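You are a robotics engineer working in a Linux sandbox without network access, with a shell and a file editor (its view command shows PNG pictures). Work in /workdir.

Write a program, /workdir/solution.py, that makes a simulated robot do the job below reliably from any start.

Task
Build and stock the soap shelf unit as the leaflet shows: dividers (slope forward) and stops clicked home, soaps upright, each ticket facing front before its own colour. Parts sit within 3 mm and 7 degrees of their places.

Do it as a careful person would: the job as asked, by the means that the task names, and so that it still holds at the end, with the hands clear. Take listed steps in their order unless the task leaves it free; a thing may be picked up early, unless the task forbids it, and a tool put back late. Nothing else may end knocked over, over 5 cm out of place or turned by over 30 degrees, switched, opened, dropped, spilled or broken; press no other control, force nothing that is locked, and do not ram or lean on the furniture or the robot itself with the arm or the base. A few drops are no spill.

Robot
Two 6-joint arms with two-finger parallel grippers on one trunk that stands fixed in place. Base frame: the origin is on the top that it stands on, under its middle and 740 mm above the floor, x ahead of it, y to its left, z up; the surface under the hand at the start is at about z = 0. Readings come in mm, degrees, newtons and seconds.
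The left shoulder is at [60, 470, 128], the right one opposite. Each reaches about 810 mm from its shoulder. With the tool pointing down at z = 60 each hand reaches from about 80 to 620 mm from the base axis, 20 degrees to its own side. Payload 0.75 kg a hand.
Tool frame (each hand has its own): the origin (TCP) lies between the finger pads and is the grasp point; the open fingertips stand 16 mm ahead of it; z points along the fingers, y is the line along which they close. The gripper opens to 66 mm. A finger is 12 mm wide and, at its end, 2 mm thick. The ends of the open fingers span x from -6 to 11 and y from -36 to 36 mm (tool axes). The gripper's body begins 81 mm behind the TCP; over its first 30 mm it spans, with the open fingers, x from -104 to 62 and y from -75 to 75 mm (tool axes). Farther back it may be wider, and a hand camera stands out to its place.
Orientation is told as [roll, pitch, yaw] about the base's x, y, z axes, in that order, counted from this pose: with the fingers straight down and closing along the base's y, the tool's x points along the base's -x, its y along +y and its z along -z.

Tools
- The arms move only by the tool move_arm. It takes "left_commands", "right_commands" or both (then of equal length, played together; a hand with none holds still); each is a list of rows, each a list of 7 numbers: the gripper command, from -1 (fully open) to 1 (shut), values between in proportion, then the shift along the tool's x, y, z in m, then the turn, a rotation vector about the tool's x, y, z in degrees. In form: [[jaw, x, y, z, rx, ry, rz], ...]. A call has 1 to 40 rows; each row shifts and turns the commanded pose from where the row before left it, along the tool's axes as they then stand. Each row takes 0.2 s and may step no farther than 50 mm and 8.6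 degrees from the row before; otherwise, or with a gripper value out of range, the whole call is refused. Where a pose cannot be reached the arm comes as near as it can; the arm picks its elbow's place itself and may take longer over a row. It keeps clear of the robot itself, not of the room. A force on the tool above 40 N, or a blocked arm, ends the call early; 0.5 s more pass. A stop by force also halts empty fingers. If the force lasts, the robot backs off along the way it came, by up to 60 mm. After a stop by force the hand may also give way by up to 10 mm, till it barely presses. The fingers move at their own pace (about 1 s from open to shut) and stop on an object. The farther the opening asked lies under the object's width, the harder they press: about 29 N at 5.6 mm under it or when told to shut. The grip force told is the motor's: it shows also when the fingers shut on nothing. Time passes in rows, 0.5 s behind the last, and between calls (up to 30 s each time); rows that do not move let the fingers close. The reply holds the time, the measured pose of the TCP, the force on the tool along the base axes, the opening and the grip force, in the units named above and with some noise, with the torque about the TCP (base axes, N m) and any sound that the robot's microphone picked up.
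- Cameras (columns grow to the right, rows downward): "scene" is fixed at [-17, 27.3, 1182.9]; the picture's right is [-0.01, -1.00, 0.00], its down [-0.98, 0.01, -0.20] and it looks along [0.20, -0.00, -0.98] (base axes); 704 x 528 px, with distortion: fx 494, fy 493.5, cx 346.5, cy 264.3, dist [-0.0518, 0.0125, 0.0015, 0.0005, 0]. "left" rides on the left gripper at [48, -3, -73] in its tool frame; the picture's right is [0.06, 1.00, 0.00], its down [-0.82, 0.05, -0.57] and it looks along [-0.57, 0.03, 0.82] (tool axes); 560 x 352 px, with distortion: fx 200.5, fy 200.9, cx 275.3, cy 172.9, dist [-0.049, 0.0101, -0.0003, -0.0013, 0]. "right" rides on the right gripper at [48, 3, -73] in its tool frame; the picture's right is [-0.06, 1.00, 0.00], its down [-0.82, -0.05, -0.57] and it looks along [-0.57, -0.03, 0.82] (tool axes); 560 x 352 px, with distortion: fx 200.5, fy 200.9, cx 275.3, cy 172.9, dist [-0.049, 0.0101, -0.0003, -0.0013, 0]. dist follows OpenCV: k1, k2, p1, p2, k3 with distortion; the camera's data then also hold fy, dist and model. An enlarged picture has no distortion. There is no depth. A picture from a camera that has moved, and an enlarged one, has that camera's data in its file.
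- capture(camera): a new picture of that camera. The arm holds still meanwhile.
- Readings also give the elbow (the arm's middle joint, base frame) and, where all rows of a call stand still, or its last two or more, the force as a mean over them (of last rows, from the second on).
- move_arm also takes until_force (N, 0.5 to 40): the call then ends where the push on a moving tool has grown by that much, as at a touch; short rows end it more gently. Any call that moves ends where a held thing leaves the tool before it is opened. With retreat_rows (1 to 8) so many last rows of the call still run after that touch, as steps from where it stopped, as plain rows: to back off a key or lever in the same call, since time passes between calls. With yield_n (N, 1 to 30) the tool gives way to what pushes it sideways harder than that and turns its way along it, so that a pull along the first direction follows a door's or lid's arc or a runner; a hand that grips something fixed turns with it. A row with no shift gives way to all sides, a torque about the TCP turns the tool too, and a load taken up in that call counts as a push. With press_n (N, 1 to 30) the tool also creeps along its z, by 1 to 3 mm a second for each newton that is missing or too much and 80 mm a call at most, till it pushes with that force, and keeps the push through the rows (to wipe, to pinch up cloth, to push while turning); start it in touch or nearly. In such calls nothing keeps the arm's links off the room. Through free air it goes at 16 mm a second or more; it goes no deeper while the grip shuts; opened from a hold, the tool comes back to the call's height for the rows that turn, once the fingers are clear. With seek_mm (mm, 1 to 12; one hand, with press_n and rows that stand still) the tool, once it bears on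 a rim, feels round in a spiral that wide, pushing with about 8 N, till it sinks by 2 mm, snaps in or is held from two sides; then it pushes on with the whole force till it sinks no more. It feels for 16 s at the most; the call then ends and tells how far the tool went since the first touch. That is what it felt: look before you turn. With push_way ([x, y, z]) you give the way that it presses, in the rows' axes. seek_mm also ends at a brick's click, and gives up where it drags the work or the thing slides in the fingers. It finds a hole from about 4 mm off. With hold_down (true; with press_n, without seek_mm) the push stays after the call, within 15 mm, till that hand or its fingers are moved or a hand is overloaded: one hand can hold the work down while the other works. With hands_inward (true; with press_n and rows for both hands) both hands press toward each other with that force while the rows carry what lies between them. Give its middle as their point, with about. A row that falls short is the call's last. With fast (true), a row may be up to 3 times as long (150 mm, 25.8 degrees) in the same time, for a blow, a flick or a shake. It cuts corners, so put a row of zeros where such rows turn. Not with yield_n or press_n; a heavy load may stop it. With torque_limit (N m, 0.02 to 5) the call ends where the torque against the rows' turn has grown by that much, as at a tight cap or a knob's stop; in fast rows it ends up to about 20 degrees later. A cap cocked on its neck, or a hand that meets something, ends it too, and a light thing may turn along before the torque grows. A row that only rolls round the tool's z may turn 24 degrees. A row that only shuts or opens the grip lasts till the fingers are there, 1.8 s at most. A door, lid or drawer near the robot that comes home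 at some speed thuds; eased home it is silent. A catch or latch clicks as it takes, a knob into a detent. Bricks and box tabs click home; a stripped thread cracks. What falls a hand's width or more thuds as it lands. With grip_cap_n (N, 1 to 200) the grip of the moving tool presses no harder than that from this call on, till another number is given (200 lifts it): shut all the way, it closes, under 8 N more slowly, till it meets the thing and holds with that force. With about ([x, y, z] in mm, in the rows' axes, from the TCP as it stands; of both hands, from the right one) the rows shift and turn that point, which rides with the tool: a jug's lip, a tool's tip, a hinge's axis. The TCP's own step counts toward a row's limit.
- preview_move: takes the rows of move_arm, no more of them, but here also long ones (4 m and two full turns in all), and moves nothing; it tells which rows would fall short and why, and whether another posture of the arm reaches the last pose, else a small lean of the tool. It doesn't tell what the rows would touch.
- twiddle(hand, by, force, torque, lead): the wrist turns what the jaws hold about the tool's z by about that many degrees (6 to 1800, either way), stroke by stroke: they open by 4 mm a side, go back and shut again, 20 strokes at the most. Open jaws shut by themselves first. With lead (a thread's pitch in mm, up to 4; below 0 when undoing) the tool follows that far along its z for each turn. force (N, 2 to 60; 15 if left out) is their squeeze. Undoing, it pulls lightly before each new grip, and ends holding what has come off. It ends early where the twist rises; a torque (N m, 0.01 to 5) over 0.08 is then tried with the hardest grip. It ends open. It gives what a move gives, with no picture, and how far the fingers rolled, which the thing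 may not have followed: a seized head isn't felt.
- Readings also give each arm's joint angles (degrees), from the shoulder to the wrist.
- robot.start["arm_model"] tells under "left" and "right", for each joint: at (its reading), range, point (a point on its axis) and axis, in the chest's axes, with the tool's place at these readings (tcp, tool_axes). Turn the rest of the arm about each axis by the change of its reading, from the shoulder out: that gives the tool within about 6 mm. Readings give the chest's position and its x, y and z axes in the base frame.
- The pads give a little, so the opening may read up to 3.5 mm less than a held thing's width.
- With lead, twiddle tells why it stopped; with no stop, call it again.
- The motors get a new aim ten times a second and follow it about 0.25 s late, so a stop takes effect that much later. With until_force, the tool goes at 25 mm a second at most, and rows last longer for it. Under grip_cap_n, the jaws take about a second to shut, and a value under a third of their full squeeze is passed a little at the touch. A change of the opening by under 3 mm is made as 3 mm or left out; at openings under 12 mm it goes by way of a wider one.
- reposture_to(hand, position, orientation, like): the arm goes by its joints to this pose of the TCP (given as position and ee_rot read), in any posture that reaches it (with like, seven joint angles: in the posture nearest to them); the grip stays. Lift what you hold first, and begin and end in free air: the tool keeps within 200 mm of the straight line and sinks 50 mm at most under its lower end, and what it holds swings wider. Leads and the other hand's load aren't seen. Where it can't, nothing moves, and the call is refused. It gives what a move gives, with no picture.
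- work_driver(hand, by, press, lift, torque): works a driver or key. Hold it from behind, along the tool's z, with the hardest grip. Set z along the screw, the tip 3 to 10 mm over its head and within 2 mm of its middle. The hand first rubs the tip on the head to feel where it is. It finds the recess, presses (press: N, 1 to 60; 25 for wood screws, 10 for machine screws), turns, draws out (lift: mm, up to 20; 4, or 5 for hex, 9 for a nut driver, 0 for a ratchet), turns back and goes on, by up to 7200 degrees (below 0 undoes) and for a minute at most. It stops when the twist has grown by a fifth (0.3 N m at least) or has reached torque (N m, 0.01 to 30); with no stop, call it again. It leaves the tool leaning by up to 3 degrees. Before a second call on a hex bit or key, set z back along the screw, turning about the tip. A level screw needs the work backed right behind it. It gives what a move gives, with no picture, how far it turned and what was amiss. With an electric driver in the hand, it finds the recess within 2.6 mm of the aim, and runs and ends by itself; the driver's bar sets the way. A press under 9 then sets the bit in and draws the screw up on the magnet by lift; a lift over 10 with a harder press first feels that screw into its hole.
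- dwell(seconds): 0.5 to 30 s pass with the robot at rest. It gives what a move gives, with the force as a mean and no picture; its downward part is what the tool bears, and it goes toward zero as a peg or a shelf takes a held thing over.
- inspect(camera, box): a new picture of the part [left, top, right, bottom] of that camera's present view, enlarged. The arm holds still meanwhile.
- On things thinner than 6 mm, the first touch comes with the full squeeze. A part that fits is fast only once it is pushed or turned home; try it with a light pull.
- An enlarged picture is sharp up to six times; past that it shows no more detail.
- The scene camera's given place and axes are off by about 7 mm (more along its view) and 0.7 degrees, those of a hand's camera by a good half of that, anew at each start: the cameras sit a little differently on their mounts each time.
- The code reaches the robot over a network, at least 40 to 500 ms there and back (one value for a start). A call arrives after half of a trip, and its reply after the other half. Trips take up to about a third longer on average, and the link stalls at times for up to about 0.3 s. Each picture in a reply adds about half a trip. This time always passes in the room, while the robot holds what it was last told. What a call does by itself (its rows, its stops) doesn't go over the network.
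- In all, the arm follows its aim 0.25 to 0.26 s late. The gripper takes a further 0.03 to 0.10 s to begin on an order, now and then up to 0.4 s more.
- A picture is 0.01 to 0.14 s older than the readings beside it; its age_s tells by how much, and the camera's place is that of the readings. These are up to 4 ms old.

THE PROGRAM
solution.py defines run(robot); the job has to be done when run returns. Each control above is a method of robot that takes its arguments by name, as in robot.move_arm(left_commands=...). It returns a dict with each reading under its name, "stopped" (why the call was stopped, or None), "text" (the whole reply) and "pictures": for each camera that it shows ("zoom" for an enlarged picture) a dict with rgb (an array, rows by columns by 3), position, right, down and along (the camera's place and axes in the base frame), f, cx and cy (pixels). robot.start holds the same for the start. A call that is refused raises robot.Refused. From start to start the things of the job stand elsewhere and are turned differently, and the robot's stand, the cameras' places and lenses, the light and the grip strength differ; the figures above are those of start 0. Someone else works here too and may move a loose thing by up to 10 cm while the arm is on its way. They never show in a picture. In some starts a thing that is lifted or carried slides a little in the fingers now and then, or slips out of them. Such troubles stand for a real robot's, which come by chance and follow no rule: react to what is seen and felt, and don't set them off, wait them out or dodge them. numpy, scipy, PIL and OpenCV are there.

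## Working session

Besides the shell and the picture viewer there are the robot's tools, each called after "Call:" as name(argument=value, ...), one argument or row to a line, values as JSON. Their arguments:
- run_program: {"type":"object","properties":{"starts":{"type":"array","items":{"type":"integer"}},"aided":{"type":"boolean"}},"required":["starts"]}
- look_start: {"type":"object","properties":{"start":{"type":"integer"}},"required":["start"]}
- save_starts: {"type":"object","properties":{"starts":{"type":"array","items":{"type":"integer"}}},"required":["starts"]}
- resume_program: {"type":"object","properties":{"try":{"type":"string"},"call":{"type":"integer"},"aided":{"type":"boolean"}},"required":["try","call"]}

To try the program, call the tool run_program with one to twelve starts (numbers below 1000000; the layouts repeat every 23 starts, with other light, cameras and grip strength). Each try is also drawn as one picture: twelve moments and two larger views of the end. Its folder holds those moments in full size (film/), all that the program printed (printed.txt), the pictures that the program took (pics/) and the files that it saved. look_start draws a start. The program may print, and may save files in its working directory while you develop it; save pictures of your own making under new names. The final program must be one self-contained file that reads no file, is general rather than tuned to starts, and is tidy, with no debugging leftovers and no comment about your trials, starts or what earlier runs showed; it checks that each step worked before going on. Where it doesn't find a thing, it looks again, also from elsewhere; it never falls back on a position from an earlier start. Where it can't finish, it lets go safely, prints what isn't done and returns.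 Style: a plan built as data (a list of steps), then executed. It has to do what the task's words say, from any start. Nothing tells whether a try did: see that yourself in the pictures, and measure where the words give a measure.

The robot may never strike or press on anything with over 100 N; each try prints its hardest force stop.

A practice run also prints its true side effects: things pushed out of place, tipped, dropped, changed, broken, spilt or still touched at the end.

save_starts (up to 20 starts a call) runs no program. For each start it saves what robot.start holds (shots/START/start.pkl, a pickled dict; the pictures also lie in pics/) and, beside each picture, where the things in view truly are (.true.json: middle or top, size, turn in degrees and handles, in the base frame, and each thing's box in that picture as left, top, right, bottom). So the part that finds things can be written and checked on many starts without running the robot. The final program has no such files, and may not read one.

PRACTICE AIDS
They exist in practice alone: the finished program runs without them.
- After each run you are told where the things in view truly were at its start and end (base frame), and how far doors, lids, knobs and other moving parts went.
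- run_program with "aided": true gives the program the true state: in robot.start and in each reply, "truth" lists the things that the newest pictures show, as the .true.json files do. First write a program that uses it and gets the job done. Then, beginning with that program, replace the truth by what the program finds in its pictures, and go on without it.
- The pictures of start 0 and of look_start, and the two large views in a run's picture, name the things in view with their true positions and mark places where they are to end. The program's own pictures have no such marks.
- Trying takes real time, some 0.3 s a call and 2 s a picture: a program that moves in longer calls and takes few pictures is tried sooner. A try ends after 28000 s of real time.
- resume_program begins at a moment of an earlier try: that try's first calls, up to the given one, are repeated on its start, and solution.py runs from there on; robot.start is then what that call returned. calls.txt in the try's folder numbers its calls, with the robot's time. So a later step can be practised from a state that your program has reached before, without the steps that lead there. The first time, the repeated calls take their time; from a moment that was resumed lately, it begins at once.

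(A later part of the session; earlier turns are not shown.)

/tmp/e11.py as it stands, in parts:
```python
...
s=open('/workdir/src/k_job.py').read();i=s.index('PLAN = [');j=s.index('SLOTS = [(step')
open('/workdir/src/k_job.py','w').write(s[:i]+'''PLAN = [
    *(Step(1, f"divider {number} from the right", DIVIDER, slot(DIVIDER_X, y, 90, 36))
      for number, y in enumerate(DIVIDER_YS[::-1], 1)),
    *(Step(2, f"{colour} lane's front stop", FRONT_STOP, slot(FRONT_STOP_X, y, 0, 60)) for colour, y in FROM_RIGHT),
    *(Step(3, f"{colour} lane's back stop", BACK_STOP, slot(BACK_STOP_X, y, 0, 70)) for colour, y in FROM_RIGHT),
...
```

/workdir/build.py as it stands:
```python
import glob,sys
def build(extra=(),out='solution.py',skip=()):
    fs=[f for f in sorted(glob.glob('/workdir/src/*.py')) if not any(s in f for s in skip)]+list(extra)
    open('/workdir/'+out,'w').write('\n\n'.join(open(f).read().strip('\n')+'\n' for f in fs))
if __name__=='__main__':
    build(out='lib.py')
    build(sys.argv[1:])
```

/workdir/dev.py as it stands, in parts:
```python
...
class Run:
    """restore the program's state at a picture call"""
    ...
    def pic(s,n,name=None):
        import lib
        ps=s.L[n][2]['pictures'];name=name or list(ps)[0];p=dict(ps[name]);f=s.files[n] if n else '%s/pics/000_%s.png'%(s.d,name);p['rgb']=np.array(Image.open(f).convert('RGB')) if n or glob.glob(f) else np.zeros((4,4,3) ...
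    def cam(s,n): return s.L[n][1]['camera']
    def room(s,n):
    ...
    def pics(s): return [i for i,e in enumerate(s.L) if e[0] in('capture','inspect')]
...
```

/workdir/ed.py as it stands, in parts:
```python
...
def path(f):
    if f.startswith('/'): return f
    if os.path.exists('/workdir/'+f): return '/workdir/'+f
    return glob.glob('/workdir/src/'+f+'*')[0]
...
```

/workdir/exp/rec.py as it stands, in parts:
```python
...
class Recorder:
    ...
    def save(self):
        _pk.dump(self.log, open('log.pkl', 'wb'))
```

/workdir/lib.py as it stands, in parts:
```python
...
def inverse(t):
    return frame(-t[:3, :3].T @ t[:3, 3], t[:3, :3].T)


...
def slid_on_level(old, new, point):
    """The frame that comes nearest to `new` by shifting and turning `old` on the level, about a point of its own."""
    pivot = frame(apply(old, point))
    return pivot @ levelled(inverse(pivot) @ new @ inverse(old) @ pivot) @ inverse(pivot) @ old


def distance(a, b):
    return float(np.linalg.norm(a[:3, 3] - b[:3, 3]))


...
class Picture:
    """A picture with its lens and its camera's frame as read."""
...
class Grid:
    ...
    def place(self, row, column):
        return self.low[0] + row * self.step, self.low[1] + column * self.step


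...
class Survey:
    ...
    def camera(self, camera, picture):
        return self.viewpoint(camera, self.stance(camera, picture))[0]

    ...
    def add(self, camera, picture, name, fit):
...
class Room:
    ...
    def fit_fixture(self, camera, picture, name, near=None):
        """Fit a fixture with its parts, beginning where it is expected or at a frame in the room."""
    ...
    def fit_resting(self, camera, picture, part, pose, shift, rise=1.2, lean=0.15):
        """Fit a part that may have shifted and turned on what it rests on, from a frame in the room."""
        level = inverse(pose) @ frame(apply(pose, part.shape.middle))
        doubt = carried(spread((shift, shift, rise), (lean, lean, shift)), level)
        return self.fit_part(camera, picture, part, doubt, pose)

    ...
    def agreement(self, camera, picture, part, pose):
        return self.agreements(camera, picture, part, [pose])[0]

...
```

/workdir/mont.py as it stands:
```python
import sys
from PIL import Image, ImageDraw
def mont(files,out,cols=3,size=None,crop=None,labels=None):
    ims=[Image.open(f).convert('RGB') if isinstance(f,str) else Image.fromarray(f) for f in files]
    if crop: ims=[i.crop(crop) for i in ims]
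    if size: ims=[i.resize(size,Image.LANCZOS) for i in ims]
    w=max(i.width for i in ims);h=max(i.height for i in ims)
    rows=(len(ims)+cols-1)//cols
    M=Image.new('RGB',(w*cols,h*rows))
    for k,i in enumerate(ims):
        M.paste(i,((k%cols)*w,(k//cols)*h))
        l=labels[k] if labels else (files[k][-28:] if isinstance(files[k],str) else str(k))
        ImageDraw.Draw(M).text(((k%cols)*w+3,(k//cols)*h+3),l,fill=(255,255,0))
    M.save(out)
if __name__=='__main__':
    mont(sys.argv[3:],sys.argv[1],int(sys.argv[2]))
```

Call:
run_program(
  starts=[112,113,114,115,116,117,118,119,121,122,123,124],
)

```text
start 112: the program ran to its end; ended at 1216 s after 678 calls; force stops 0; side effects: none; picture: runs/039_start112/film.png
truly, at the start (base frame, mm): green price ticket middle [131.0, 177.0, 23.0], turned -94.0 degrees; green soap carton middle [433.0, -36.0, 42.0], turned -29.0 degrees; green soap carton middle [296.0, -483.0, 42.0], turned 29.0 degrees; pink price ticket middle [126.0, 113.0, 23.0], turned -94.0 degrees; pink soap carton middle [252.0, -389.0, 42.0], turned -67.0 degrees; pink soap carton middle [150.0, -174.0, 42.0], turned 93.0 degrees; orange price ticket middle [135.0, 241.0, 23.0], turned -94.0 degrees; orange soap carton middle [192.0, -306.0, 42.0], turned 17.0 degrees; orange soap carton middle [466.0, -205.0, 42.0], turned -154.0 degrees; divider middle [260.0, 168.0, 35.0], turned 176.0 degrees; divider middle [296.0, 165.0, 35.0], turned 176.0 degrees; divider middle [332.0, 163.0, 35.0], turned 176.0 degrees; divider middle [368.0, 160.0, 35.0], turned 176.0 degrees; front stop middle [175.0, 238.0, 23.0], turned -94.0 degrees; back stop middle [223.0, 235.0, 36.0], turned -94.0 degrees; front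 stop middle [171.0, 174.0, 23.0], turned -94.0 degrees
truly, at the end (base frame, mm): green price ticket middle [226.0, -36.0, 26.0], turned -90.0 degrees; green soap carton middle [300.0, -37.0, 60.0], turned 90.0 degrees; green soap carton middle [271.0, -35.0, 60.0], turned 90.0 degrees; pink price ticket middle [226.0, -100.0, 26.0], turned -90.0 degrees; pink soap carton middle [299.0, -101.0, 60.0], turned -90.0 degrees; pink soap carton middle [271.0, -101.0, 60.0], turned 90.0 degrees; orange price ticket middle [226.0, -164.0, 26.0], turned -90.0 degrees; orange soap carton middle [271.0, -165.0, 60.0], turned -90.0 degrees; orange soap carton middle [300.0, -164.0, 60.0], turned -90.0 degrees; divider middle [292.0, -196.0, 38.0], turned -90.0 degrees; divider middle [292.0, -132.0, 38.0], turned -90.0 degrees; divider middle [292.0, -68.0, 38.0], turned -90.0 degrees; divider middle [292.0, -4.0, 38.0], turned -90.0 degrees; front stop middle [255.0, -100.0, 26.0], turned -90.0 degrees; back stop middle [323.0, -36.0, 39.0], turned -90.0 degrees; front stop middle [255.0, -36.0, 26.0], turned -90.0 degrees
The unit is built and stocked.

start 113: the program ran to its end; ended at 1202 s after 632 calls; force stops 0; side effects: none; picture: runs/039_start113/film.png
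truly, at the start (base frame, mm): green price ticket middle [158.0, 198.0, 23.0], turned -91.0 degrees; green soap carton middle [84.0, -126.0, 42.0], turned -36.0 degrees; green soap carton middle [444.0, -26.0, 42.0], turned 79.0 degrees; pink price ticket middle [157.0, 134.0, 23.0], turned -91.0 degrees; pink soap carton middle [267.0, -266.0, 42.0], turned -54.0 degrees; pink soap carton middle [465.0, -353.0, 42.0], turned 69.0 degrees; orange price ticket middle [160.0, 262.0, 23.0], turned -91.0 degrees; orange soap carton middle [306.0, -422.0, 42.0], turned -89.0 degrees; orange soap carton middle [143.0, -199.0, 42.0], turned 111.0 degrees; divider middle [288.0, 196.0, 35.0], turned 179.0 degrees; divider middle [324.0, 195.0, 35.0], turned 179.0 degrees; divider middle [360.0, 194.0, 35.0], turned 179.0 degrees; divider middle [396.0, 194.0, 35.0], turned 179.0 degrees; front stop middle [200.0, 261.0, 23.0], turned -91.0 degrees; back stop middle [247.0, 260.0, 36.0], turned -91.0 degrees; front stop middle [198.0, 197.0, 23.0], turned -91.0 degrees
truly, at the end (base frame, mm): green price ticket middle [226.0, 14.0, 26.0], turned -90.0 degrees; green soap carton middle [271.0, 14.0, 60.0], turned -90.0 degrees; green soap carton middle [300.0, 14.0, 60.0], turned 90.0 degrees; pink price ticket middle [226.0, -50.0, 26.0], turned -90.0 degrees; pink soap carton middle [300.0, -49.0, 60.0], turned -90.0 degrees; pink soap carton middle [271.0, -51.0, 60.0], turned 90.0 degrees; orange price ticket middle [226.0, -114.0, 26.0], turned -90.0 degrees; orange soap carton middle [271.0, -114.0, 60.0], turned -91.0 degrees; orange soap carton middle [300.0, -114.0, 60.0], turned 90.0 degrees; divider middle [292.0, -146.0, 38.0], turned -90.0 degrees;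 divider middle [292.0, -82.0, 38.0], turned -90.0 degrees; divider middle [292.0, -18.0, 38.0], turned -90.0 degrees; divider middle [292.0, 46.0, 38.0], turned -90.0 degrees; front stop middle [255.0, 14.0, 26.0], turned -90.0 degrees; front stop middle [255.0, -50.0, 26.0], turned -90.0 degrees; back stop middle [323.0, -50.0, 39.0], turned -90.0 degrees
The unit is built and stocked.

start 114: the program ran to its end; ended at 1306 s after 698 calls; force stops 0; side effects: none; picture: runs/039_start114/film.png
truly, at the start (base frame, mm): green price ticket middle [181.0, 200.0, 23.0], turned -96.0 degrees; green soap carton middle [79.0, -176.0, 42.0], turned -81.0 degrees; green soap carton middle [226.0, -211.0, 42.0], turned -10.0 degrees; pink price ticket middle [175.0, 136.0, 23.0], turned -96.0 degrees; pink soap carton middle [112.0, -266.0, 42.0], turned 169.0 degrees; pink soap carton middle [455.0, 7.0, 42.0], turned -11.0 degrees; orange price ticket middle [187.0, 263.0, 23.0], turned -96.0 degrees; orange soap carton middle [127.0, -76.0, 42.0], turned 114.0 degrees; orange soap carton middle [408.0, -395.0, 42.0], turned 167.0 degrees; divider middle [310.0, 187.0, 35.0], turned 174.0 degrees; divider middle [346.0, 183.0, 35.0], turned 174.0 degrees; divider middle [382.0, 180.0, 35.0], turned 174.0 degrees; divider middle [418.0, 176.0, 35.0], turned 174.0 degrees; front stop middle [227.0, 259.0, 23.0], turned -96.0 degrees; back stop middle [275.0, 255.0, 36.0], turned -96.0 degrees; front stop middle [221.0, 196.0, 23.0], turned -96.0 degrees
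truly, at the end (base frame, mm): green price ticket middle [226.0, 14.0, 26.0], turned -90.0 degrees; green soap carton middle [298.0, 15.0, 60.0], turned -90.0 degrees; green soap carton middle [271.0, 15.0, 60.0], turned -90.0 degrees; pink price ticket middle [226.0, -50.0, 26.0], turned -90.0 degrees; pink soap carton middle [271.0, -51.0, 60.0], turned -90.0 degrees; pink soap carton middle [300.0, -49.0, 60.0], turned -89.0 degrees; orange price ticket middle [226.0, -114.0, 26.0], turned -90.0 degrees; orange soap carton middle [300.0, -114.0, 60.0], turned -90.0 degrees; orange soap carton middle [271.0, -114.0, 60.0], turned 90.0 degrees; divider middle [292.0, -146.0, 38.0], turned -90.0 degrees; divider middle [292.0, -82.0, 38.0], turned -90.0 degrees; divider middle [292.0, -18.0, 38.0], turned -90.0 degrees; divider middle [292.0, 46.0, 38.0], turned -90.0 degrees; front stop middle [255.0, 14.0, 26.0], turned -90.0 degrees; front stop middle [255.0, -50.0, 26.0], turned -90.0 degrees; back stop middle [323.0, -50.0, 39.0], turned -90.0 degrees
The unit is built and stocked.

start 115: the program ran to its end; ended at 1110 s after 732 calls; force stops 0; side effects: none; picture: runs/039_start115/film.png
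truly, at the start (base frame, mm): green price ticket middle [132.0, 97.0, 23.0], turned -87.0 degrees; green soap carton middle [265.0, -370.0, 42.0], turned 88.0 degrees; green soap carton middle [381.0, -375.0, 42.0], turned 115.0 degrees; pink price ticket middle [136.0, 33.0, 23.0], turned -87.0 degrees; pink soap carton middle [181.0, -407.0, 42.0], turned -68.0 degrees; pink soap carton middle [413.0, -188.0, 42.0], turned -95.0 degrees; orange price ticket middle [129.0, 161.0, 23.0], turned -87.0 degrees; orange soap carton middle [292.0, -462.0, 42.0], turned 179.0 degrees; orange soap carton middle [404.0, -503.0, 42.0], turned 58.0 degrees; divider middle [262.0, 104.0, 35.0], turned -177.0 degrees; divider middle [298.0, 106.0, 35.0], turned -177.0 degrees; divider middle [334.0, 108.0, 35.0], turned -177.0 degrees; divider middle [370.0, 110.0, 35.0], turned -177.0 degrees; front stop middle [169.0, 163.0, 23.0], turned -87.0 degrees; back stop middle [216.0, 166.0, 36.0], turned -87.0 degrees; front stop middle [172.0, 99.0, 23.0], turned -87.0 degrees
truly, at the end (base frame, mm): green price ticket middle [227.0, -86.0, 26.0], turned -90.0 degrees; green soap carton middle [300.0, -85.0, 60.0], turned 92.0 degrees; green soap carton middle [271.0, -87.0, 60.0], turned 91.0 degrees; pink price ticket middle [226.0, -150.0, 26.0], turned -90.0 degrees; pink soap carton middle [299.0, -149.0, 60.0], turned -90.0 degrees; pink soap carton middle [271.0, -152.0, 60.0], turned -90.0 degrees; orange price ticket middle [226.0, -214.0, 26.0], turned -90.0 degrees; orange soap carton middle [299.0, -212.0, 60.0], turned -90.0 degrees; orange soap carton middle [271.0, -214.0, 60.0], turned 89.0 degrees; divider middle [292.0, -246.0, 38.0], turned -90.0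 degrees; divider middle [292.0, -182.0, 38.0], turned -90.0 degrees; divider middle [292.0, -118.0, 38.0], turned -90.0 degrees; divider middle [292.0, -54.0, 38.0], turned -90.0 degrees; front stop middle [255.0, -86.0, 26.0], turned -90.0 degrees; front stop middle [255.0, -150.0, 26.0], turned -90.0 degrees; back stop middle [323.0, -150.0, 39.0], turned -90.0 degrees
The unit is built and stocked.

start 116: the program ran to its end; ended at 993 s after 714 calls; force stops 0; side effects: none; picture: runs/039_start116/film.png
truly, at the start (base frame, mm): green price ticket middle [145.0, 277.0, 23.0], turned -99.0 degrees; green soap carton middle [372.0, -155.0, 42.0], turned -152.0 degrees; green soap carton middle [272.0, -240.0, 42.0], turned 15.0 degrees; pink price ticket middle [135.0, 213.0, 23.0], turned -99.0 degrees; pink soap carton middle [350.0, -274.0, 42.0], turned -23.0 degrees; pink soap carton middle [271.0, -327.0, 42.0], turned 103.0 degrees; orange price ticket middle [154.0, 340.0, 23.0], turned -99.0 degrees; orange soap carton middle [155.0, 89.0, 42.0], turned -106.0 degrees; orange soap carton middle [87.0, 9.0, 42.0], turned 77.0 degrees; divider middle [273.0, 257.0, 35.0], turned 171.0 degrees; divider middle [309.0, 251.0, 35.0], turned 171.0 degrees; divider middle [344.0, 246.0, 35.0], turned 171.0 degrees; divider middle [380.0, 240.0, 35.0], turned 171.0 degrees; front stop middle [194.0, 334.0, 23.0], turned -99.0 degrees; back stop middle [241.0, 326.0, 36.0], turned -99.0 degrees; front stop middle [184.0, 270.0, 23.0], turned -99.0 degrees
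truly, at the end (base frame, mm): green price ticket middle [226.0, 64.0, 26.0], turned -90.0 degrees; green soap carton middle [271.0, 65.0, 60.0], turned -90.0 degrees; green soap carton middle [299.0, 65.0, 60.0], turned 91.0 degrees; pink price ticket middle [226.0, 0.0, 26.0], turned -90.0 degrees; pink soap carton middle [271.0, 0.0, 60.0], turned 90.0 degrees; pink soap carton middle [299.0, -1.0, 60.0], turned 90.0 degrees; orange price ticket middle [226.0, -64.0, 26.0], turned -90.0 degrees; orange soap carton middle [271.0, -63.0, 60.0], turned -90.0 degrees; orange soap carton middle [299.0, -63.0, 60.0], turned 91.0 degrees; divider middle [292.0, -96.0, 38.0], turned -90.0 degrees; divider middle [292.0, -32.0, 38.0], turned -90.0 degrees; divider middle [292.0, 32.0, 38.0], turned -90.0 degrees; divider middle [292.0, 96.0, 38.0], turned -90.0 degrees; front stop middle [255.0, 64.0, 26.0], turned -90.0 degrees; front stop middle [255.0, 0.0, 26.0], turned -90.0 degrees; front stop middle [255.0, -64.0, 26.0], turned -90.0 degrees
Stopped early: front pink soap: no hand reaches both the part and its place.
Not done: front pink soap.

start 117: the program ran to its end; ended at 1039 s after 706 calls; force stops 0; side effects: none; picture: runs/039_start117/film.png
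truly, at the start (base frame, mm): green price ticket middle [199.0, 173.0, 23.0], turned -89.0 degrees; green soap carton middle [180.0, -264.0, 42.0], turned 80.0 degrees; green soap carton middle [374.0, -346.0, 42.0], turned -109.0 degrees; pink price ticket middle [201.0, 109.0, 23.0], turned -89.0 degrees; pink soap carton middle [84.0, -113.0, 42.0], turned 2.0 degrees; pink soap carton middle [306.0, -287.0, 42.0], turned 103.0 degrees; orange price ticket middle [197.0, 237.0, 23.0], turned -89.0 degrees; orange soap carton middle [431.0, -69.0, 42.0], turned 51.0 degrees; orange soap carton middle [331.0, -442.0, 42.0], turned 11.0 degrees; divider middle [329.0, 177.0, 35.0], turned -179.0 degrees; divider middle [365.0, 178.0, 35.0], turned -179.0 degrees; divider middle [401.0, 179.0, 35.0], turned -179.0 degrees; divider middle [437.0, 180.0, 35.0], turned -179.0 degrees; front stop middle [237.0, 238.0, 23.0], turned -89.0 degrees; back stop middle [285.0, 240.0, 36.0], turned -89.0 degrees; front stop middle [239.0, 174.0, 23.0], turned -89.0 degrees
truly, at the end (base frame, mm): green price ticket middle [226.0, -36.0, 26.0], turned -90.0 degrees; green soap carton middle [299.0, -36.0, 60.0], turned 90.0 degrees; green soap carton middle [271.0, -35.0, 60.0], turned -90.0 degrees; pink price ticket middle [226.0, -100.0, 26.0], turned -90.0 degrees; pink soap carton middle [299.0, -100.0, 60.0], turned -90.0 degrees; pink soap carton middle [270.0, -100.0, 60.0], turned 90.0 degrees; orange price ticket middle [226.0, -164.0, 26.0], turned -90.0 degrees; orange soap carton middle [300.0, -163.0, 60.0], turned 90.0 degrees; orange soap carton middle [271.0, -164.0, 60.0], turned 90.0 degrees; divider middle [292.0, -196.0, 38.0], turned -90.0 degrees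; divider middle [292.0, -132.0, 38.0], turned -90.0 degrees; divider middle [292.0, -68.0, 38.0], turned -90.0 degrees; divider middle [292.0, -4.0, 38.0], turned -90.0 degrees; front stop middle [255.0, -36.0, 26.0], turned -90.0 degrees; back stop middle [323.0, -36.0, 39.0], turned -90.0 degrees; front stop middle [255.0, -100.0, 26.0], turned -90.0 degrees
The unit is built and stocked.

start 118: the program ran to its end; ended at 876 s after 624 calls; force stops 0; side effects: none; picture: runs/039_start118/film.png
truly, at the start (base frame, mm): green price ticket middle [184.0, 89.0, 23.0], turned -82.0 degrees; green soap carton middle [114.0, -60.0, 42.0], turned 59.0 degrees; green soap carton middle [330.0, -350.0, 42.0], turned 93.0 degrees; pink price ticket middle [194.0, 25.0, 23.0], turned -82.0 degrees; pink soap carton middle [265.0, -414.0, 42.0], turned -32.0 degrees; pink soap carton middle [159.0, -342.0, 42.0], turned -148.0 degrees; orange price ticket middle [175.0, 152.0, 23.0], turned -82.0 degrees; orange soap carton middle [143.0, -185.0, 42.0], turned -3.0 degrees; orange soap carton middle [446.0, -287.0, 42.0], turned 53.0 degrees; divider middle [313.0, 107.0, 35.0], turned -172.0 degrees; divider middle [349.0, 113.0, 35.0], turned -172.0 degrees; divider middle [384.0, 118.0, 35.0], turned -172.0 degrees; divider middle [420.0, 123.0, 35.0], turned -172.0 degrees; front stop middle [215.0, 158.0, 23.0], turned -82.0 degrees; back stop middle [262.0, 165.0, 36.0], turned -82.0 degrees; front stop middle [224.0, 94.0, 23.0], turned -82.0 degrees
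truly, at the end (base frame, mm): green price ticket middle [226.0, -86.0, 26.0], turned -90.0 degrees; green soap carton middle [300.0, -87.0, 60.0], turned 90.0 degrees; green soap carton middle [271.0, -86.0, 60.0], turned 90.0 degrees; pink price ticket middle [226.0, -150.0, 26.0], turned -90.0 degrees; pink soap carton middle [271.0, -150.0, 60.0], turned 90.0 degrees; pink soap carton middle [299.0, -149.0, 60.0], turned -91.0 degrees; orange price ticket middle [226.0, -214.0, 26.0], turned -90.0 degrees; orange soap carton middle [271.0, -213.0, 60.0], turned -90.0 degrees; orange soap carton middle [300.0, -214.0, 60.0], turned -90.0 degrees; divider middle [292.0, -246.0, 38.0], turned -90.0 degrees; divider middle [292.0, -182.0, 38.0], turned -90.0 degrees; divider middle [292.0, -118.0, 38.0], turned -90.0 degrees; divider middle [292.0, -54.0, 38.0], turned -90.0 degrees; front stop middle [255.0, -86.0, 26.0], turned -90.0 degrees; front stop middle [255.0, -150.0, 26.0], turned -90.0 degrees; back stop middle [323.0, -150.0, 39.0], turned -90.0 degrees
The unit is built and stocked.

start 119: the program ran to its end; ended at 1282 s after 702 calls; force stops 0; side effects: none; picture: runs/039_start119/film.png
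truly, at the start (base frame, mm): green price ticket middle [204.0, 184.0, 23.0], turned -84.0 degrees; green soap carton middle [148.0, -48.0, 42.0], turned -72.0 degrees; green soap carton middle [242.0, -231.0, 42.0], turned -126.0 degrees; pink price ticket middle [211.0, 120.0, 23.0], turned -84.0 degrees; pink soap carton middle [51.0, -216.0, 42.0], turned -129.0 degrees; pink soap carton middle [402.0, -229.0, 42.0], turned 28.0 degrees; orange price ticket middle [197.0, 247.0, 23.0], turned -84.0 degrees; orange soap carton middle [191.0, -372.0, 42.0], turned 143.0 degrees; orange soap carton middle [426.0, -133.0, 42.0], turned 161.0 degrees; divider middle [333.0, 198.0, 35.0], turned -174.0 degrees; divider middle [369.0, 201.0, 35.0], turned -174.0 degrees; divider middle [405.0, 205.0, 35.0], turned -174.0 degrees; divider middle [441.0, 209.0, 35.0], turned -174.0 degrees; front stop middle [237.0, 252.0, 23.0], turned -84.0 degrees; back stop middle [284.0, 257.0, 36.0], turned -84.0 degrees; front stop middle [244.0, 188.0, 23.0], turned -84.0 degrees
truly, at the end (base frame, mm): green price ticket middle [226.0, 14.0, 26.0], turned -90.0 degrees; green soap carton middle [271.0, 12.0, 60.0], turned -90.0 degrees; green soap carton middle [299.0, 14.0, 60.0], turned 90.0 degrees; pink price ticket middle [226.0, -50.0, 26.0], turned -90.0 degrees; pink soap carton middle [299.0, -51.0, 60.0], turned 90.0 degrees; pink soap carton middle [271.0, -49.0, 60.0], turned 90.0 degrees; orange price ticket middle [226.0, -114.0, 26.0], turned -90.0 degrees; orange soap carton middle [299.0, -115.0, 60.0], turned 90.0 degrees; orange soap carton middle [270.0, -114.0, 60.0], turned 90.0 degrees; divider middle [292.0, -146.0, 38.0], turned -90.0 degrees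; divider middle [292.0, -82.0, 38.0], turned -90.0 degrees; divider middle [292.0, -18.0, 38.0], turned -90.0 degrees; divider middle [292.0, 46.0, 38.0], turned -90.0 degrees; front stop middle [255.0, 14.0, 26.0], turned -90.0 degrees; back stop middle [323.0, 14.0, 39.0], turned -90.0 degrees; front stop middle [255.0, -50.0, 26.0], turned -90.0 degrees
The unit is built and stocked.

start 121: the program ran to its end; ended at 1234 s after 712 calls; force stops 0; side effects: none; picture: runs/039_start121/film.png
truly, at the start (base frame, mm): green price ticket middle [190.0, 225.0, 23.0], turned -95.0 degrees; green soap carton middle [344.0, -217.0, 42.0], turned 114.0 degrees; green soap carton middle [279.0, -429.0, 42.0], turned 129.0 degrees; pink price ticket middle [185.0, 161.0, 23.0], turned -95.0 degrees; pink soap carton middle [150.0, -205.0, 42.0], turned -8.0 degrees; pink soap carton middle [470.0, -257.0, 42.0], turned 176.0 degrees; orange price ticket middle [196.0, 289.0, 23.0], turned -95.0 degrees; orange soap carton middle [91.0, -25.0, 42.0], turned 44.0 degrees; orange soap carton middle [98.0, -324.0, 42.0], turned -138.0 degrees; divider middle [320.0, 214.0, 35.0], turned 175.0 degrees; divider middle [356.0, 211.0, 35.0], turned 175.0 degrees; divider middle [392.0, 208.0, 35.0], turned 175.0 degrees; divider middle [428.0, 205.0, 35.0], turned 175.0 degrees; front stop middle [236.0, 285.0, 23.0], turned -95.0 degrees; back stop middle [283.0, 281.0, 36.0], turned -95.0 degrees; front stop middle [230.0, 222.0, 23.0], turned -95.0 degrees
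truly, at the end (base frame, mm): green price ticket middle [226.0, 14.0, 26.0], turned -90.0 degrees; green soap carton middle [271.0, 13.0, 60.0], turned 90.0 degrees; green soap carton middle [298.0, 15.0, 60.0], turned 90.0 degrees; pink price ticket middle [226.0, -50.0, 26.0], turned -90.0 degrees; pink soap carton middle [271.0, -49.0, 60.0], turned 90.0 degrees; pink soap carton middle [300.0, -50.0, 60.0], turned 90.0 degrees; orange price ticket middle [226.0, -114.0, 26.0], turned -90.0 degrees; orange soap carton middle [299.0, -115.0, 60.0], turned 90.0 degrees; orange soap carton middle [271.0, -113.0, 60.0], turned -90.0 degrees; divider middle [292.0, -146.0, 38.0], turned -90.0 degrees; divider middle [292.0, -82.0, 38.0], turned -90.0 degrees; divider middle [292.0, -18.0, 38.0], turned -90.0 degrees; divider middle [292.0, 46.0, 38.0], turned -90.0 degrees; front stop middle [255.0, 14.0, 26.0], turned -90.0 degrees; back stop middle [323.0, 14.0, 39.0], turned -90.0 degrees; front stop middle [255.0, -50.0, 26.0], turned -90.0 degrees
The unit is built and stocked.

start 122: the program ran to its end; ended at 1042 s after 674 calls; force stops 0; side effects: none; picture: runs/039_start122/film.png
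truly, at the start (base frame, mm): green price ticket middle [230.0, 183.0, 23.0], turned -80.0 degrees; green soap carton middle [346.0, -312.0, 42.0], turned 122.0 degrees; green soap carton middle [279.0, -220.0, 42.0], turned -44.0 degrees; pink price ticket middle [241.0, 120.0, 23.0], turned -80.0 degrees; pink soap carton middle [449.0, 48.0, 42.0], turned -164.0 degrees; pink soap carton middle [332.0, -436.0, 42.0], turned 56.0 degrees; orange price ticket middle [219.0, 246.0, 23.0], turned -80.0 degrees; orange soap carton middle [432.0, -64.0, 42.0], turned 122.0 degrees; orange soap carton middle [427.0, -279.0, 42.0], turned -124.0 degrees; divider middle [358.0, 206.0, 35.0], turned -170.0 degrees; divider middle [393.0, 212.0, 35.0], turned -170.0 degrees; divider middle [429.0, 219.0, 35.0], turned -170.0 degrees; divider middle [464.0, 225.0, 35.0], turned -170.0 degrees; front stop middle [258.0, 253.0, 23.0], turned -80.0 degrees; back stop middle [305.0, 262.0, 36.0], turned -80.0 degrees; front stop middle [269.0, 190.0, 23.0], turned -80.0 degrees
truly, at the end (base frame, mm): green price ticket middle [225.0, 16.0, 26.0], turned -90.0 degrees; green soap carton middle [299.0, 15.0, 60.0], turned 90.0 degrees; green soap carton middle [270.0, 16.0, 60.0], turned -90.0 degrees; pink price ticket middle [225.0, -48.0, 26.0], turned -90.0 degrees; pink soap carton middle [299.0, -48.0, 60.0], turned -90.0 degrees; pink soap carton middle [270.0, -48.0, 60.0], turned 90.0 degrees; orange price ticket middle [226.0, -113.0, 26.0], turned -90.0 degrees; orange soap carton middle [270.0, -113.0, 60.0], turned 90.0 degrees; orange soap carton middle [300.0, -113.0, 60.0], turned -90.0 degrees; divider middle [292.0, -145.0, 38.0], turned -90.0 degrees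; divider middle [292.0, -81.0, 38.0], turned -90.0 degrees; divider middle [292.0, -17.0, 38.0], turned -90.0 degrees; divider middle [291.0, 47.0, 38.0], turned -90.0 degrees; front stop middle [254.0, 15.0, 26.0], turned -90.0 degrees; front stop middle [255.0, -49.0, 26.0], turned -90.0 degrees; front stop middle [255.0, -113.0, 26.0], turned -90.0 degrees
The unit is built and stocked.

start 123: the program ran to its end; ended at 1167 s after 680 calls; force stops 0; side effects: none; picture: runs/039_start123/film.png
truly, at the start (base frame, mm): green price ticket middle [158.0, 225.0, 23.0], turned -89.0 degrees; green soap carton middle [410.0, -113.0, 42.0], turned -118.0 degrees; green soap carton middle [270.0, -277.0, 42.0], turned -51.0 degrees; pink price ticket middle [159.0, 161.0, 23.0], turned -89.0 degrees; pink soap carton middle [407.0, 59.0, 42.0], turned -94.0 degrees; pink soap carton middle [390.0, -212.0, 42.0], turned 155.0 degrees; orange price ticket middle [156.0, 289.0, 23.0], turned -89.0 degrees; orange soap carton middle [114.0, 36.0, 42.0], turned -45.0 degrees; orange soap carton middle [492.0, -262.0, 42.0], turned -159.0 degrees; divider middle [288.0, 228.0, 35.0], turned -179.0 degrees; divider middle [324.0, 229.0, 35.0], turned -179.0 degrees; divider middle [360.0, 230.0, 35.0], turned -179.0 degrees; divider middle [396.0, 230.0, 35.0], turned -179.0 degrees; front stop middle [196.0, 290.0, 23.0], turned -89.0 degrees; back stop middle [244.0, 291.0, 36.0], turned -89.0 degrees; front stop middle [198.0, 226.0, 23.0], turned -89.0 degrees
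truly, at the end (base frame, mm): green price ticket middle [226.0, 14.0, 26.0], turned -90.0 degrees; green soap carton middle [300.0, 15.0, 60.0], turned -90.0 degrees; green soap carton middle [271.0, 14.0, 60.0], turned -90.0 degrees; pink price ticket middle [226.0, -50.0, 26.0], turned -90.0 degrees; pink soap carton middle [300.0, -51.0, 60.0], turned -90.0 degrees; pink soap carton middle [271.0, -50.0, 60.0], turned -90.0 degrees; orange price ticket middle [227.0, -114.0, 26.0], turned -90.0 degrees; orange soap carton middle [271.0, -115.0, 60.0], turned -90.0 degrees; orange soap carton middle [299.0, -115.0, 60.0], turned -91.0 degrees; divider middle [292.0, -146.0, 38.0], turned -90.0 degrees; divider middle [292.0, -82.0, 38.0], turned -90.0 degrees; divider middle [292.0, -18.0, 38.0], turned -90.0 degrees; divider middle [292.0, 46.0, 38.0], turned -90.0 degrees; front stop middle [255.0, 14.0, 26.0], turned -90.0 degrees; front stop middle [255.0, -50.0, 26.0], turned -90.0 degrees; front stop middle [255.0, -114.0, 26.0], turned -90.0 degrees
The unit is built and stocked.

start 124: the program ran to its end; ended at 1138 s after 626 calls; force stops 0; side effects: none; picture: runs/039_start124/film.png
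truly, at the start (base frame, mm): green price ticket middle [235.0, 199.0, 23.0], turned -88.0 degrees; green soap carton middle [320.0, -326.0, 42.0], turned 99.0 degrees; green soap carton middle [254.0, -248.0, 42.0], turned -65.0 degrees; pink price ticket middle [237.0, 135.0, 23.0], turned -88.0 degrees; pink soap carton middle [100.0, -230.0, 42.0], turned 156.0 degrees; pink soap carton middle [487.0, -313.0, 42.0], turned -103.0 degrees; orange price ticket middle [233.0, 263.0, 23.0], turned -88.0 degrees; orange soap carton middle [386.0, -138.0, 42.0], turned -87.0 degrees; orange soap carton middle [444.0, -61.0, 42.0], turned -4.0 degrees; divider middle [365.0, 204.0, 35.0], turned -178.0 degrees; divider middle [401.0, 205.0, 35.0], turned -178.0 degrees; divider middle [437.0, 206.0, 35.0], turned -178.0 degrees; divider middle [473.0, 208.0, 35.0], turned -178.0 degrees; front stop middle [273.0, 264.0, 23.0], turned -88.0 degrees; back stop middle [320.0, 266.0, 36.0], turned -88.0 degrees; front stop middle [275.0, 200.0, 23.0], turned -88.0 degrees
truly, at the end (base frame, mm): green price ticket middle [226.0, 14.0, 26.0], turned -90.0 degrees; green soap carton middle [271.0, 14.0, 60.0], turned 90.0 degrees; green soap carton middle [299.0, 14.0, 60.0], turned -90.0 degrees; pink price ticket middle [226.0, -49.0, 26.0], turned -90.0 degrees; pink soap carton middle [299.0, -50.0, 60.0], turned 90.0 degrees; pink soap carton middle [271.0, -50.0, 60.0], turned -90.0 degrees; orange price ticket middle [226.0, -113.0, 26.0], turned -90.0 degrees; orange soap carton middle [271.0, -113.0, 60.0], turned -91.0 degrees; orange soap carton middle [300.0, -114.0, 60.0], turned -91.0 degrees; divider middle [292.0, -146.0, 38.0], turned -90.0 degrees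; divider middle [292.0, -82.0, 38.0], turned -90.0 degrees; divider middle [292.0, -18.0, 38.0], turned -90.0 degrees; divider middle [292.0, 46.0, 38.0], turned -90.0 degrees; front stop middle [255.0, 14.0, 26.0], turned -90.0 degrees; back stop middle [323.0, 14.0, 39.0], turned -90.0 degrees; front stop middle [255.0, -50.0, 26.0], turned -90.0 degrees
The unit is built and stocked.
```

```bash
cd /workdir; for f in runs/039_*/log.txt; do echo $(echo $f | cut -c10-17) $(grep -E "TROUBLE|LOSE|LAY|!!.*(stopped|thud|pop)" $f | awk '{$2="";print}' | cut -c1-70 | awk '{k=$0; sub(/^ *[0-9]+/,"",k); if(!(k in s)){s[k]=1; printf "%s | ", $0}}'); done; grep -h REVIEW runs/039_*/log.txt | grep "'oo'" | sed 's/-0\.0/0.0/g' | cut -c12- | sort | uniq -c; awk '/STEP front pink soap/{f=1} f' runs/039_start116/log.txt | grep -E "STEP|put|REVIEW|HOP" | cut -c1-250; grep -B17 -m2 "REVIEW" runs/039_start116/log.txt | tail -18 | cut -c1-110
```

```text
start112 608 !! stopped in row 6 (right hand): the held thing left the tool; t | 608 TROUBLE travel the right arm was stopped: stopped in row 6 (right | 610 LOSE Sgreen right [428.4 -32.1 83.1] |
start113
start114
start115 622 LOSE Sgreen base [294.4 -84.2 18. ] | 623 TROUBLE take a soap is not where it was | 640 LOSE Sgreen base [295.8 -81.7 19.2] | 657 LOSE Sgreen base [289. -82.9 19.1] |
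start116 600 TROUBLE next_hop no hand reaches both the part and its place | 654 TROUBLE carry_out front pink soap: no hand reaches both the part |
start117
start118
start119 558 !! stopped in row 6 (right hand): the held thing left the tool; t | 558 TROUBLE travel the right arm was stopped: stopped in row 6 (right | 560 LOSE Sorange right [ 188.5 -370.3 96.1] | 637 !! stopped in row 8 (right hand): the held thing left the tool; t | 637 TROUBLE travel the right arm was stopped: stopped in row 8 (right | 639 LOSE Spink right [ 49.2 -214.6 119.3] |
start121
start122
start123
start124
     12 REVIEW [('oo', 0.0, 0.0, 0.0, 1), ('pp', 0.0, 0.0, 0.0, 1), ('gg', 0.0, 0.0, 0.0, 1)]
 444   651 STEP front pink soap
 446   658 HOP right table [ 347.2 -267.9] -> base [-12.   0.] 27/17/-0 yaw -90 0.78
 486   709   put [   1.9   -0.2    0.     0.     0.  -179.7]
 486   709 STEP END front pink soap
 486   709 STEP back orange soap
 488   716 HOP right table [82.2 14.1] -> base [ 16.7 -64. ] 54/17/-16 yaw 180 5.18
 515   755   put [   0.4    0.5    0.     0.     0.  -179. ]
 515   755 STEP END back orange soap
 515   755 STEP back green soap
 517   760 HOP right table [ 270.  -235.3] -> table [135.   0.] 54/17/-0 yaw 0 8.14
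 539   797   put [-0.7 -1.5  0.   0.   0.   0.2]
 541   803 HOP left table [136.5  -0.7] -> base [16.7 64. ] 54/17/-0 yaw 180 1.00
 566   841   put [   0.     0.7    0.     0.     0.  -179.6]
 566   841 STEP END back green soap
 566   841 STEP back pink soap
 568   846 HOP right table [ 268.8 -321.3] -> base [16.7  0. ] 54/6/5 yaw 0 4.00
 594   880   put [-0.4 -1.1  0.   0.   0.  -0.5]
 594   880 STEP END back pink soap
 598   886 REVIEW [('fo', 0.1, 0.8, 0.0, 1), ('fg', 0.2, 1.2, 0.0, 1), ('fp', 0.1, -4.6, 0.0, 1), ('bo', 0.1, 0.7, 0.0, 1), ('bg', -0.0, 0.8, 0.0, 1), ('bp', -0.1, -1.0, 0.0, 1)]
 598   886 STEP front pink soap
 654   892 STEP front pink soap
 594   880 STEP END back pink soap
 595   883   travel [ 0.7 -0.8 -1.7 -0.3 -0.1 -0.2]
 596   883   fit right base [ 0.3  0.   0.1 -0.1 -0.3 -0.1] 906 0.70
 596   883   part soap [-0.1 -0.3  0.3  0.   0.   0.1] 104 0.79 0.83 
 596   883   part soap [ 0.3  0.2  0.2 -0.1  0.   0.3] 90 0.96 0.96 
 596   883   part soap [ 1.9 -0.1  0.1  0.   0.  -0.5] 60 0.64 0.57 
 596   883   part soap [ 0.2  0.   0.   0.   0.  -0.1] 120 0.58 0.61 
 596   883   part soap [ 0.  -0.1  0.   0.   0.  -0.1] 117 0.86 0.78 
 596   883   part soap [0.3 0.2 0.2 0.1 0.  0. ] 137 0.79 0.67 
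 597   886   travel [ 0.4 -0.2 -0.8 -2.7  1.3 -0.2]
 598   886   fit right base [ 0.8  0.1  0.3 -0.1 -0.2  0.1] 1155 0.72
 598   886   part soap [ 0.  -0.1  0.2  0.1  0.  -0.1] 110 1.00 1.00 
 598   886   part soap [ 0.  -0.1  0.2  0.   0.   0.2] 99 0.77 0.83 
 598   886   part soap [-0.1  4.5  0.2  0.   0.   0.1] 90 0.79 0.75 
 598   886   part soap [ 0.2 -0.1  0.   0.   0.   0.2] 116 0.88 0.73 
 598   886   part soap [ 0.1 -0.2  0.1 -0.1  0.   0.2] 137 0.67 0.64 
 598   886   part soap [ 0.  -0.2  0.1  0.   0.   0.1] 137 0.64 0.47 
 598   886 REVIEW [('fo', 0.1, 0.8, 0.0, 1), ('fg', 0.2, 1.2, 0.0, 1), ('fp', 0.1, -4.6, 0.0, 1), ('bo', 0.1, 
```

```bash
cd /workdir && awk '$1>=575 && $1<=690' runs/039_start115/log.txt | grep -E "STEP|put|HOP|LOSE|TROUBLE|SEEK|NOT SHOWN|part soap|seat|REVIEW" | cut -c1-150 | head -48; python3 - <<'E'
from dev import *
ims=[]
for d,ns in (('039_start116',(596,598)),('039_start115',(622,657))):
    r=Run(d)
    for n in ns:
        if n not in r.files: n=max(k for k in r.files if k<=n)
        im=r.pic(n)['rgb'][20:220,140:420].astype(float);im=np.clip(im*170/np.percentile(im,80),0,255).astype(np.uint8)
        ims.append(cv2.resize(im,None,fx=2.2,fy=2.2,interpolation=cv2.INTER_CUBIC))
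Image.fromarray(np.vstack([np.hstack(ims[:2]),np.hstack(ims[2:])])).save('/tmp/v.png')
E
```

```text
 580   846   seat True (0, 0) 2.12
 583   849   part soap [ 0.5 -1.6  0.8  0.   0.  -0.5] 100 0.87 0.80 
 583   849   put [ -0.5   1.6   0.    0.    0.  179.5]
 583   849 STEP END back orange soap
 583   849 STEP back green soap
 585   854 HOP right table [ 259.6 -369.2] -> base [16.7 64. ] 54/17/-0 yaw 0 0.17
 587   858   part soap [3.  1.5 0.4 0.  0.2 0.4] 213 0.83 0.83 
 589   860   part soap [-0.1 -0.1  0.4  0.   0.2 -0.1] 216 0.80 0.81 
 591   861   part soap [-0.2 -0.3  0.7  0.   0.2  0. ] 246 0.76 0.70 
 610   902   seat True (0, 0) 0.70
 613   906   part soap [-2.6 -0.3  1.   0.   0.   0.1] 95 0.77 0.68 
 613   906   put [-2.6 -0.3  0.   0.   0.   0.1]
 615   911 HOP right base [14.1 63.7] -> base [16.7 64. ] 54/17/-5 yaw 0 1.43
 617   918   part soap [ 0.8 -0.2  0.8  0.   0.   0.6] 73 0.99 0.95 
 619   919   part soap [0.  0.2 0.7 0.  0.  0.9] 99 0.91 0.86 
 622   922   part soap [-0.7  0.   0.2  0.   0.  -1.3] 46 0.38 0.56 
 622   922 NOT SHOWN 0.38 0.79
 622   922 LOSE Sgreen base [294.4 -84.2  18. ]
 623   922 TROUBLE take a soap is not where it was
 631   940   part soap [-0.4  1.9  1.2  1.9 -0.9  1.9] 94 0.78 0.74 
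 631   940 SEEK True base
 633   945 HOP right base [16.3 65.9] -> base [16.7 64. ] 54/17/-0 yaw 0 3.36
 635   952   part soap [-0.2  0.2 -0.2  0.   0.   0.5] 98 0.91 0.89 
 637   953   part soap [ 0.1  0.1 -0.4  0.   0.   0.1] 97 0.89 0.90 
 640   956   part soap [-0.8 -0.1 -0.5  0.  -0.1 -1.4] 52 0.39 0.55 
 640   956 NOT SHOWN 0.39 0.55
 640   956 LOSE Sgreen base [295.8 -81.7  19.2]
 641   956 TROUBLE take a soap is not where it was
 649   974   part soap [-7.2  0.8  1.1  1.   3.9  0.6] 111 0.94 0.87 
 649   974 SEEK True base
 651   979 HOP right base [ 9.5 64.8] -> base [16.7 64. ] 54/17/5 yaw 0 8.09
 653   988   part soap [ 0.1  0.1 -0.1  0.   0.   0. ] 109 0.98 0.95 
 655   989   part soap [-0.1  0.1 -0.3  0.   0.   0.1] 107 0.95 0.93 
 657   992   part soap [-0.4 -0.3 -0.2  0.   0.   0.1] 55 0.39 0.54 
 657   992 NOT SHOWN 0.39 0.52
 657   992 LOSE Sgreen base [289.  -82.9  19.1]
 658   992 TROUBLE take a soap is not where it was
 666  1009   part soap [-5.5  0.1  0.8  0.4  2.8  0.4] 112 0.97 0.93 
 666  1009 SEEK True base
 668  1014 HOP right base [11.2 64.1] -> base [16.7 64. ] 54/17/10 yaw 180 11.15
 670  1024   part soap [-0.4  0.   0.   0.   0.2 -0.5] 128 0.53 0.56 
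 672  1025   part soap [-0.2  0.  -0.2  0.   0.1 -1.1] 124 0.53 0.54 
 674  1028   part soap [ 1.4  0.2 -0.1  0.2 -0.1 -4.2] 108 0.58 0.47 
 688  1044   seat True (0, 0) 0.38
```

View /tmp/v.png

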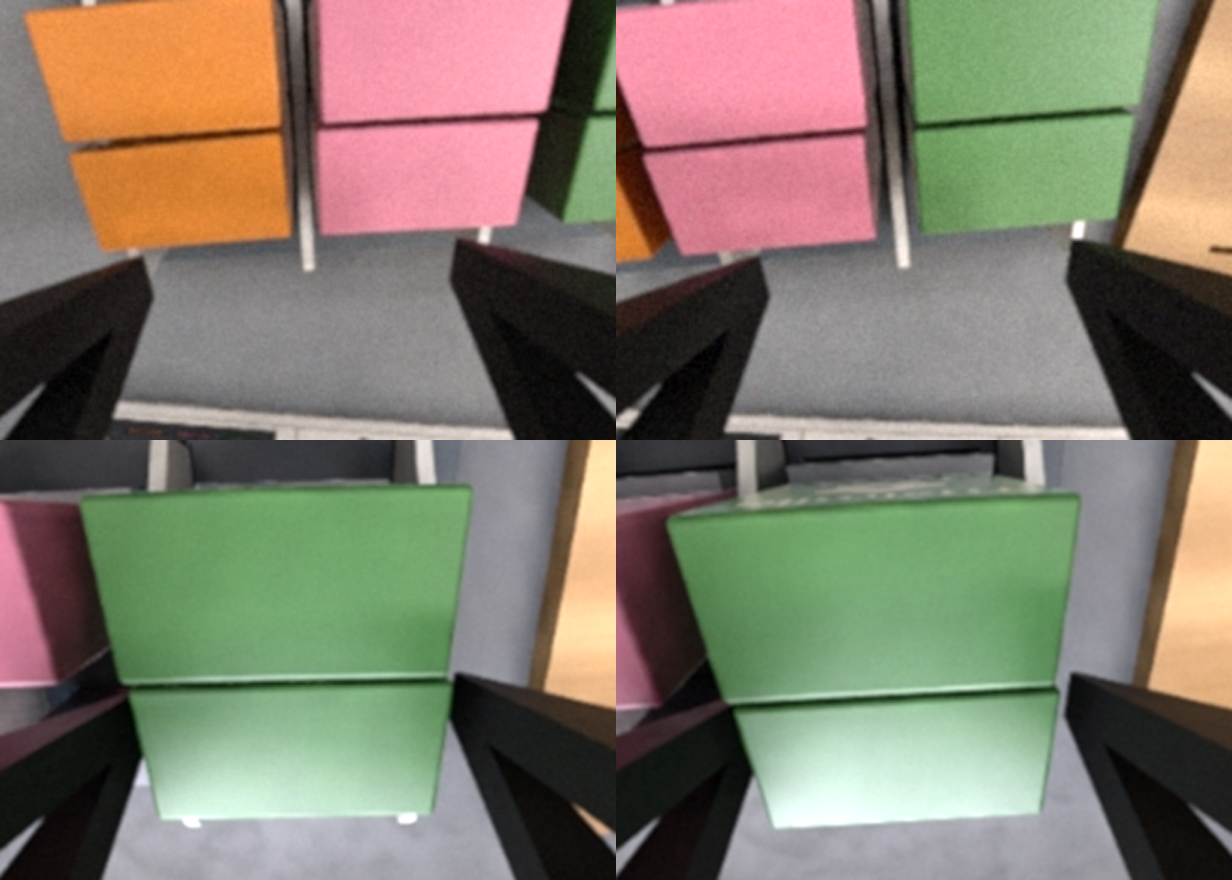

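```bash
cd /workdir && cat > /tmp/rev.py <<'E'
import sys;sys.path.insert(0,'/workdir')
from dev import *
import lib,glob,re,pickle
from multiprocessing import Pool
def one(d):
    d=d.split('/')[-2];out=[]
    ns=[int(l.split()[0]) for l in open(f'/workdir/runs/{d}/log.txt') if 'REVIEW' in l and ("'fo'" in l or "'bo'" in l)]
    if not ns: return out
    r=Run(d);n2=ns[-1];caps=[n for n in r.pics() if n<=n2][-2:]
    R0=r.room(caps[0]);prior=[p.pose.copy() for p in R0.parts if p.shape.kind=='soap']
    res=[[] for _ in prior]
    for n in caps:
        R=r.room(n);c=r.cam(n);p=lib.Picture(r.pic(n));f=R.fit_fixture(c,p,'base');R.survey.add(c,p,'base',f);base=R.survey.camera(c,p)@f.pose
        soaps=[q for q in R.parts if q.shape.kind=='soap']
        for q,pr in zip(soaps,prior): q.pose=pr
        for i,q in enumerate(soaps):
            fit=R.fit_resting(c,p,q,base@q.pose,1.5,rise=0.3)
            pose=lib.slid_on_level(q.pose,lib.inverse(base)@fit.pose,q.shape.middle)
            goal=min((s.place.pose for s in lib.STOCKING),key=lambda g:lib.distance(g,pose))
            res[i].append(dict(off=(pose-goal)[:2,3],prior=(q.pose-goal)[:2,3],share=fit.share,proof=fit.proof,seen=fit.seen,ag=R.agreement(c,p,q,fit.pose),ag0=R.agreement(c,p,q,base@q.pose),goal=goal[:2,3]))
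    return [(d,x) for x in res]
if __name__=='__main__':
    ds=[f for f in sorted(glob.glob('/workdir/runs/03[279]_*/log.txt')+glob.glob('/workdir/runs/029_*/log.txt'))]
    with Pool(2) as P: A=sum(P.map(one,ds),[])
    pickle.dump(A,open('/tmp/rev.pkl','wb'))
E
python3 build.py exp/trace.py && OMP_NUM_THREADS=1 python3 /tmp/rev.py && python3 - <<'E'
import pickle,numpy as np
np.set_printoptions(precision=1,suppress=True)
A=pickle.load(open('/tmp/rev.pkl','rb'));print(len(A))
for d,(a,b) in A:
    if np.linalg.norm(a['off']-b['off'])>1.5 or max(np.linalg.norm(v['off']) for v in (a,b))>2.2:
        print(d[4:],a['goal'],'prior',a['prior'],*[f"| {v['off']} sh {v['share']:.2f} pr {v['proof']:.2f} n {v['seen']} ag {v['ag']:.2f}/{v['ag0']:.2f}" for v in (a,b)])
E
```

```text
282
start93 [-12.   0.] prior [ 0.2 -0.7] | [-0.2  0.3] sh 0.94 pr 0.93 n 104 ag 0.91/0.89 | [-0.2 -6.8] sh 0.68 pr 0.60 n 82 ag 0.82/0.81
start106 [-12.   0.] prior [-0.3 -0.3] | [-0.3 -0.2] sh 1.00 pr 1.00 n 83 ag 0.91/0.90 | [-0.3 -3.1] sh 0.54 pr 0.54 n 69 ag 0.85/0.82
start107 [-12.   0.] prior [-0.4  1.2] | [-0.3  1.3] sh 0.95 pr 0.94 n 117 ag 0.88/0.87 | [-0.4 -2.6] sh 0.90 pr 0.90 n 90 ag 0.85/0.83
start89 [-12.   0.] prior [0.1 0.3] | [0.1 0.5] sh 0.97 pr 0.98 n 119 ag 0.92/0.91 | [ 0.1 -4.7] sh 0.68 pr 0.64 n 76 ag 0.86/0.85
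start89 [16.7  0. ] prior [-0.9 -0.2] | [-0.9 -0.1] sh 0.84 pr 0.75 n 158 ag 0.89/0.89 | [-1.7 -4.4] sh 0.47 pr 0.39 n 81 ag 0.80/0.79
start90 [-12.   0.] prior [-0.1 -1. ] | [-0.2 -0.5] sh 0.99 pr 0.96 n 105 ag 0.89/0.87 | [-0.2 -3.1] sh 0.75 pr 0.70 n 86 ag 0.86/0.84
start116 [-12.   0.] prior [ 1.9 -0.2] | [-0.  -0.1] sh 0.64 pr 0.57 n 60 ag 0.90/0.84 | [-0.  -4.6] sh 0.79 pr 0.76 n 58 ag 0.86/0.78
```

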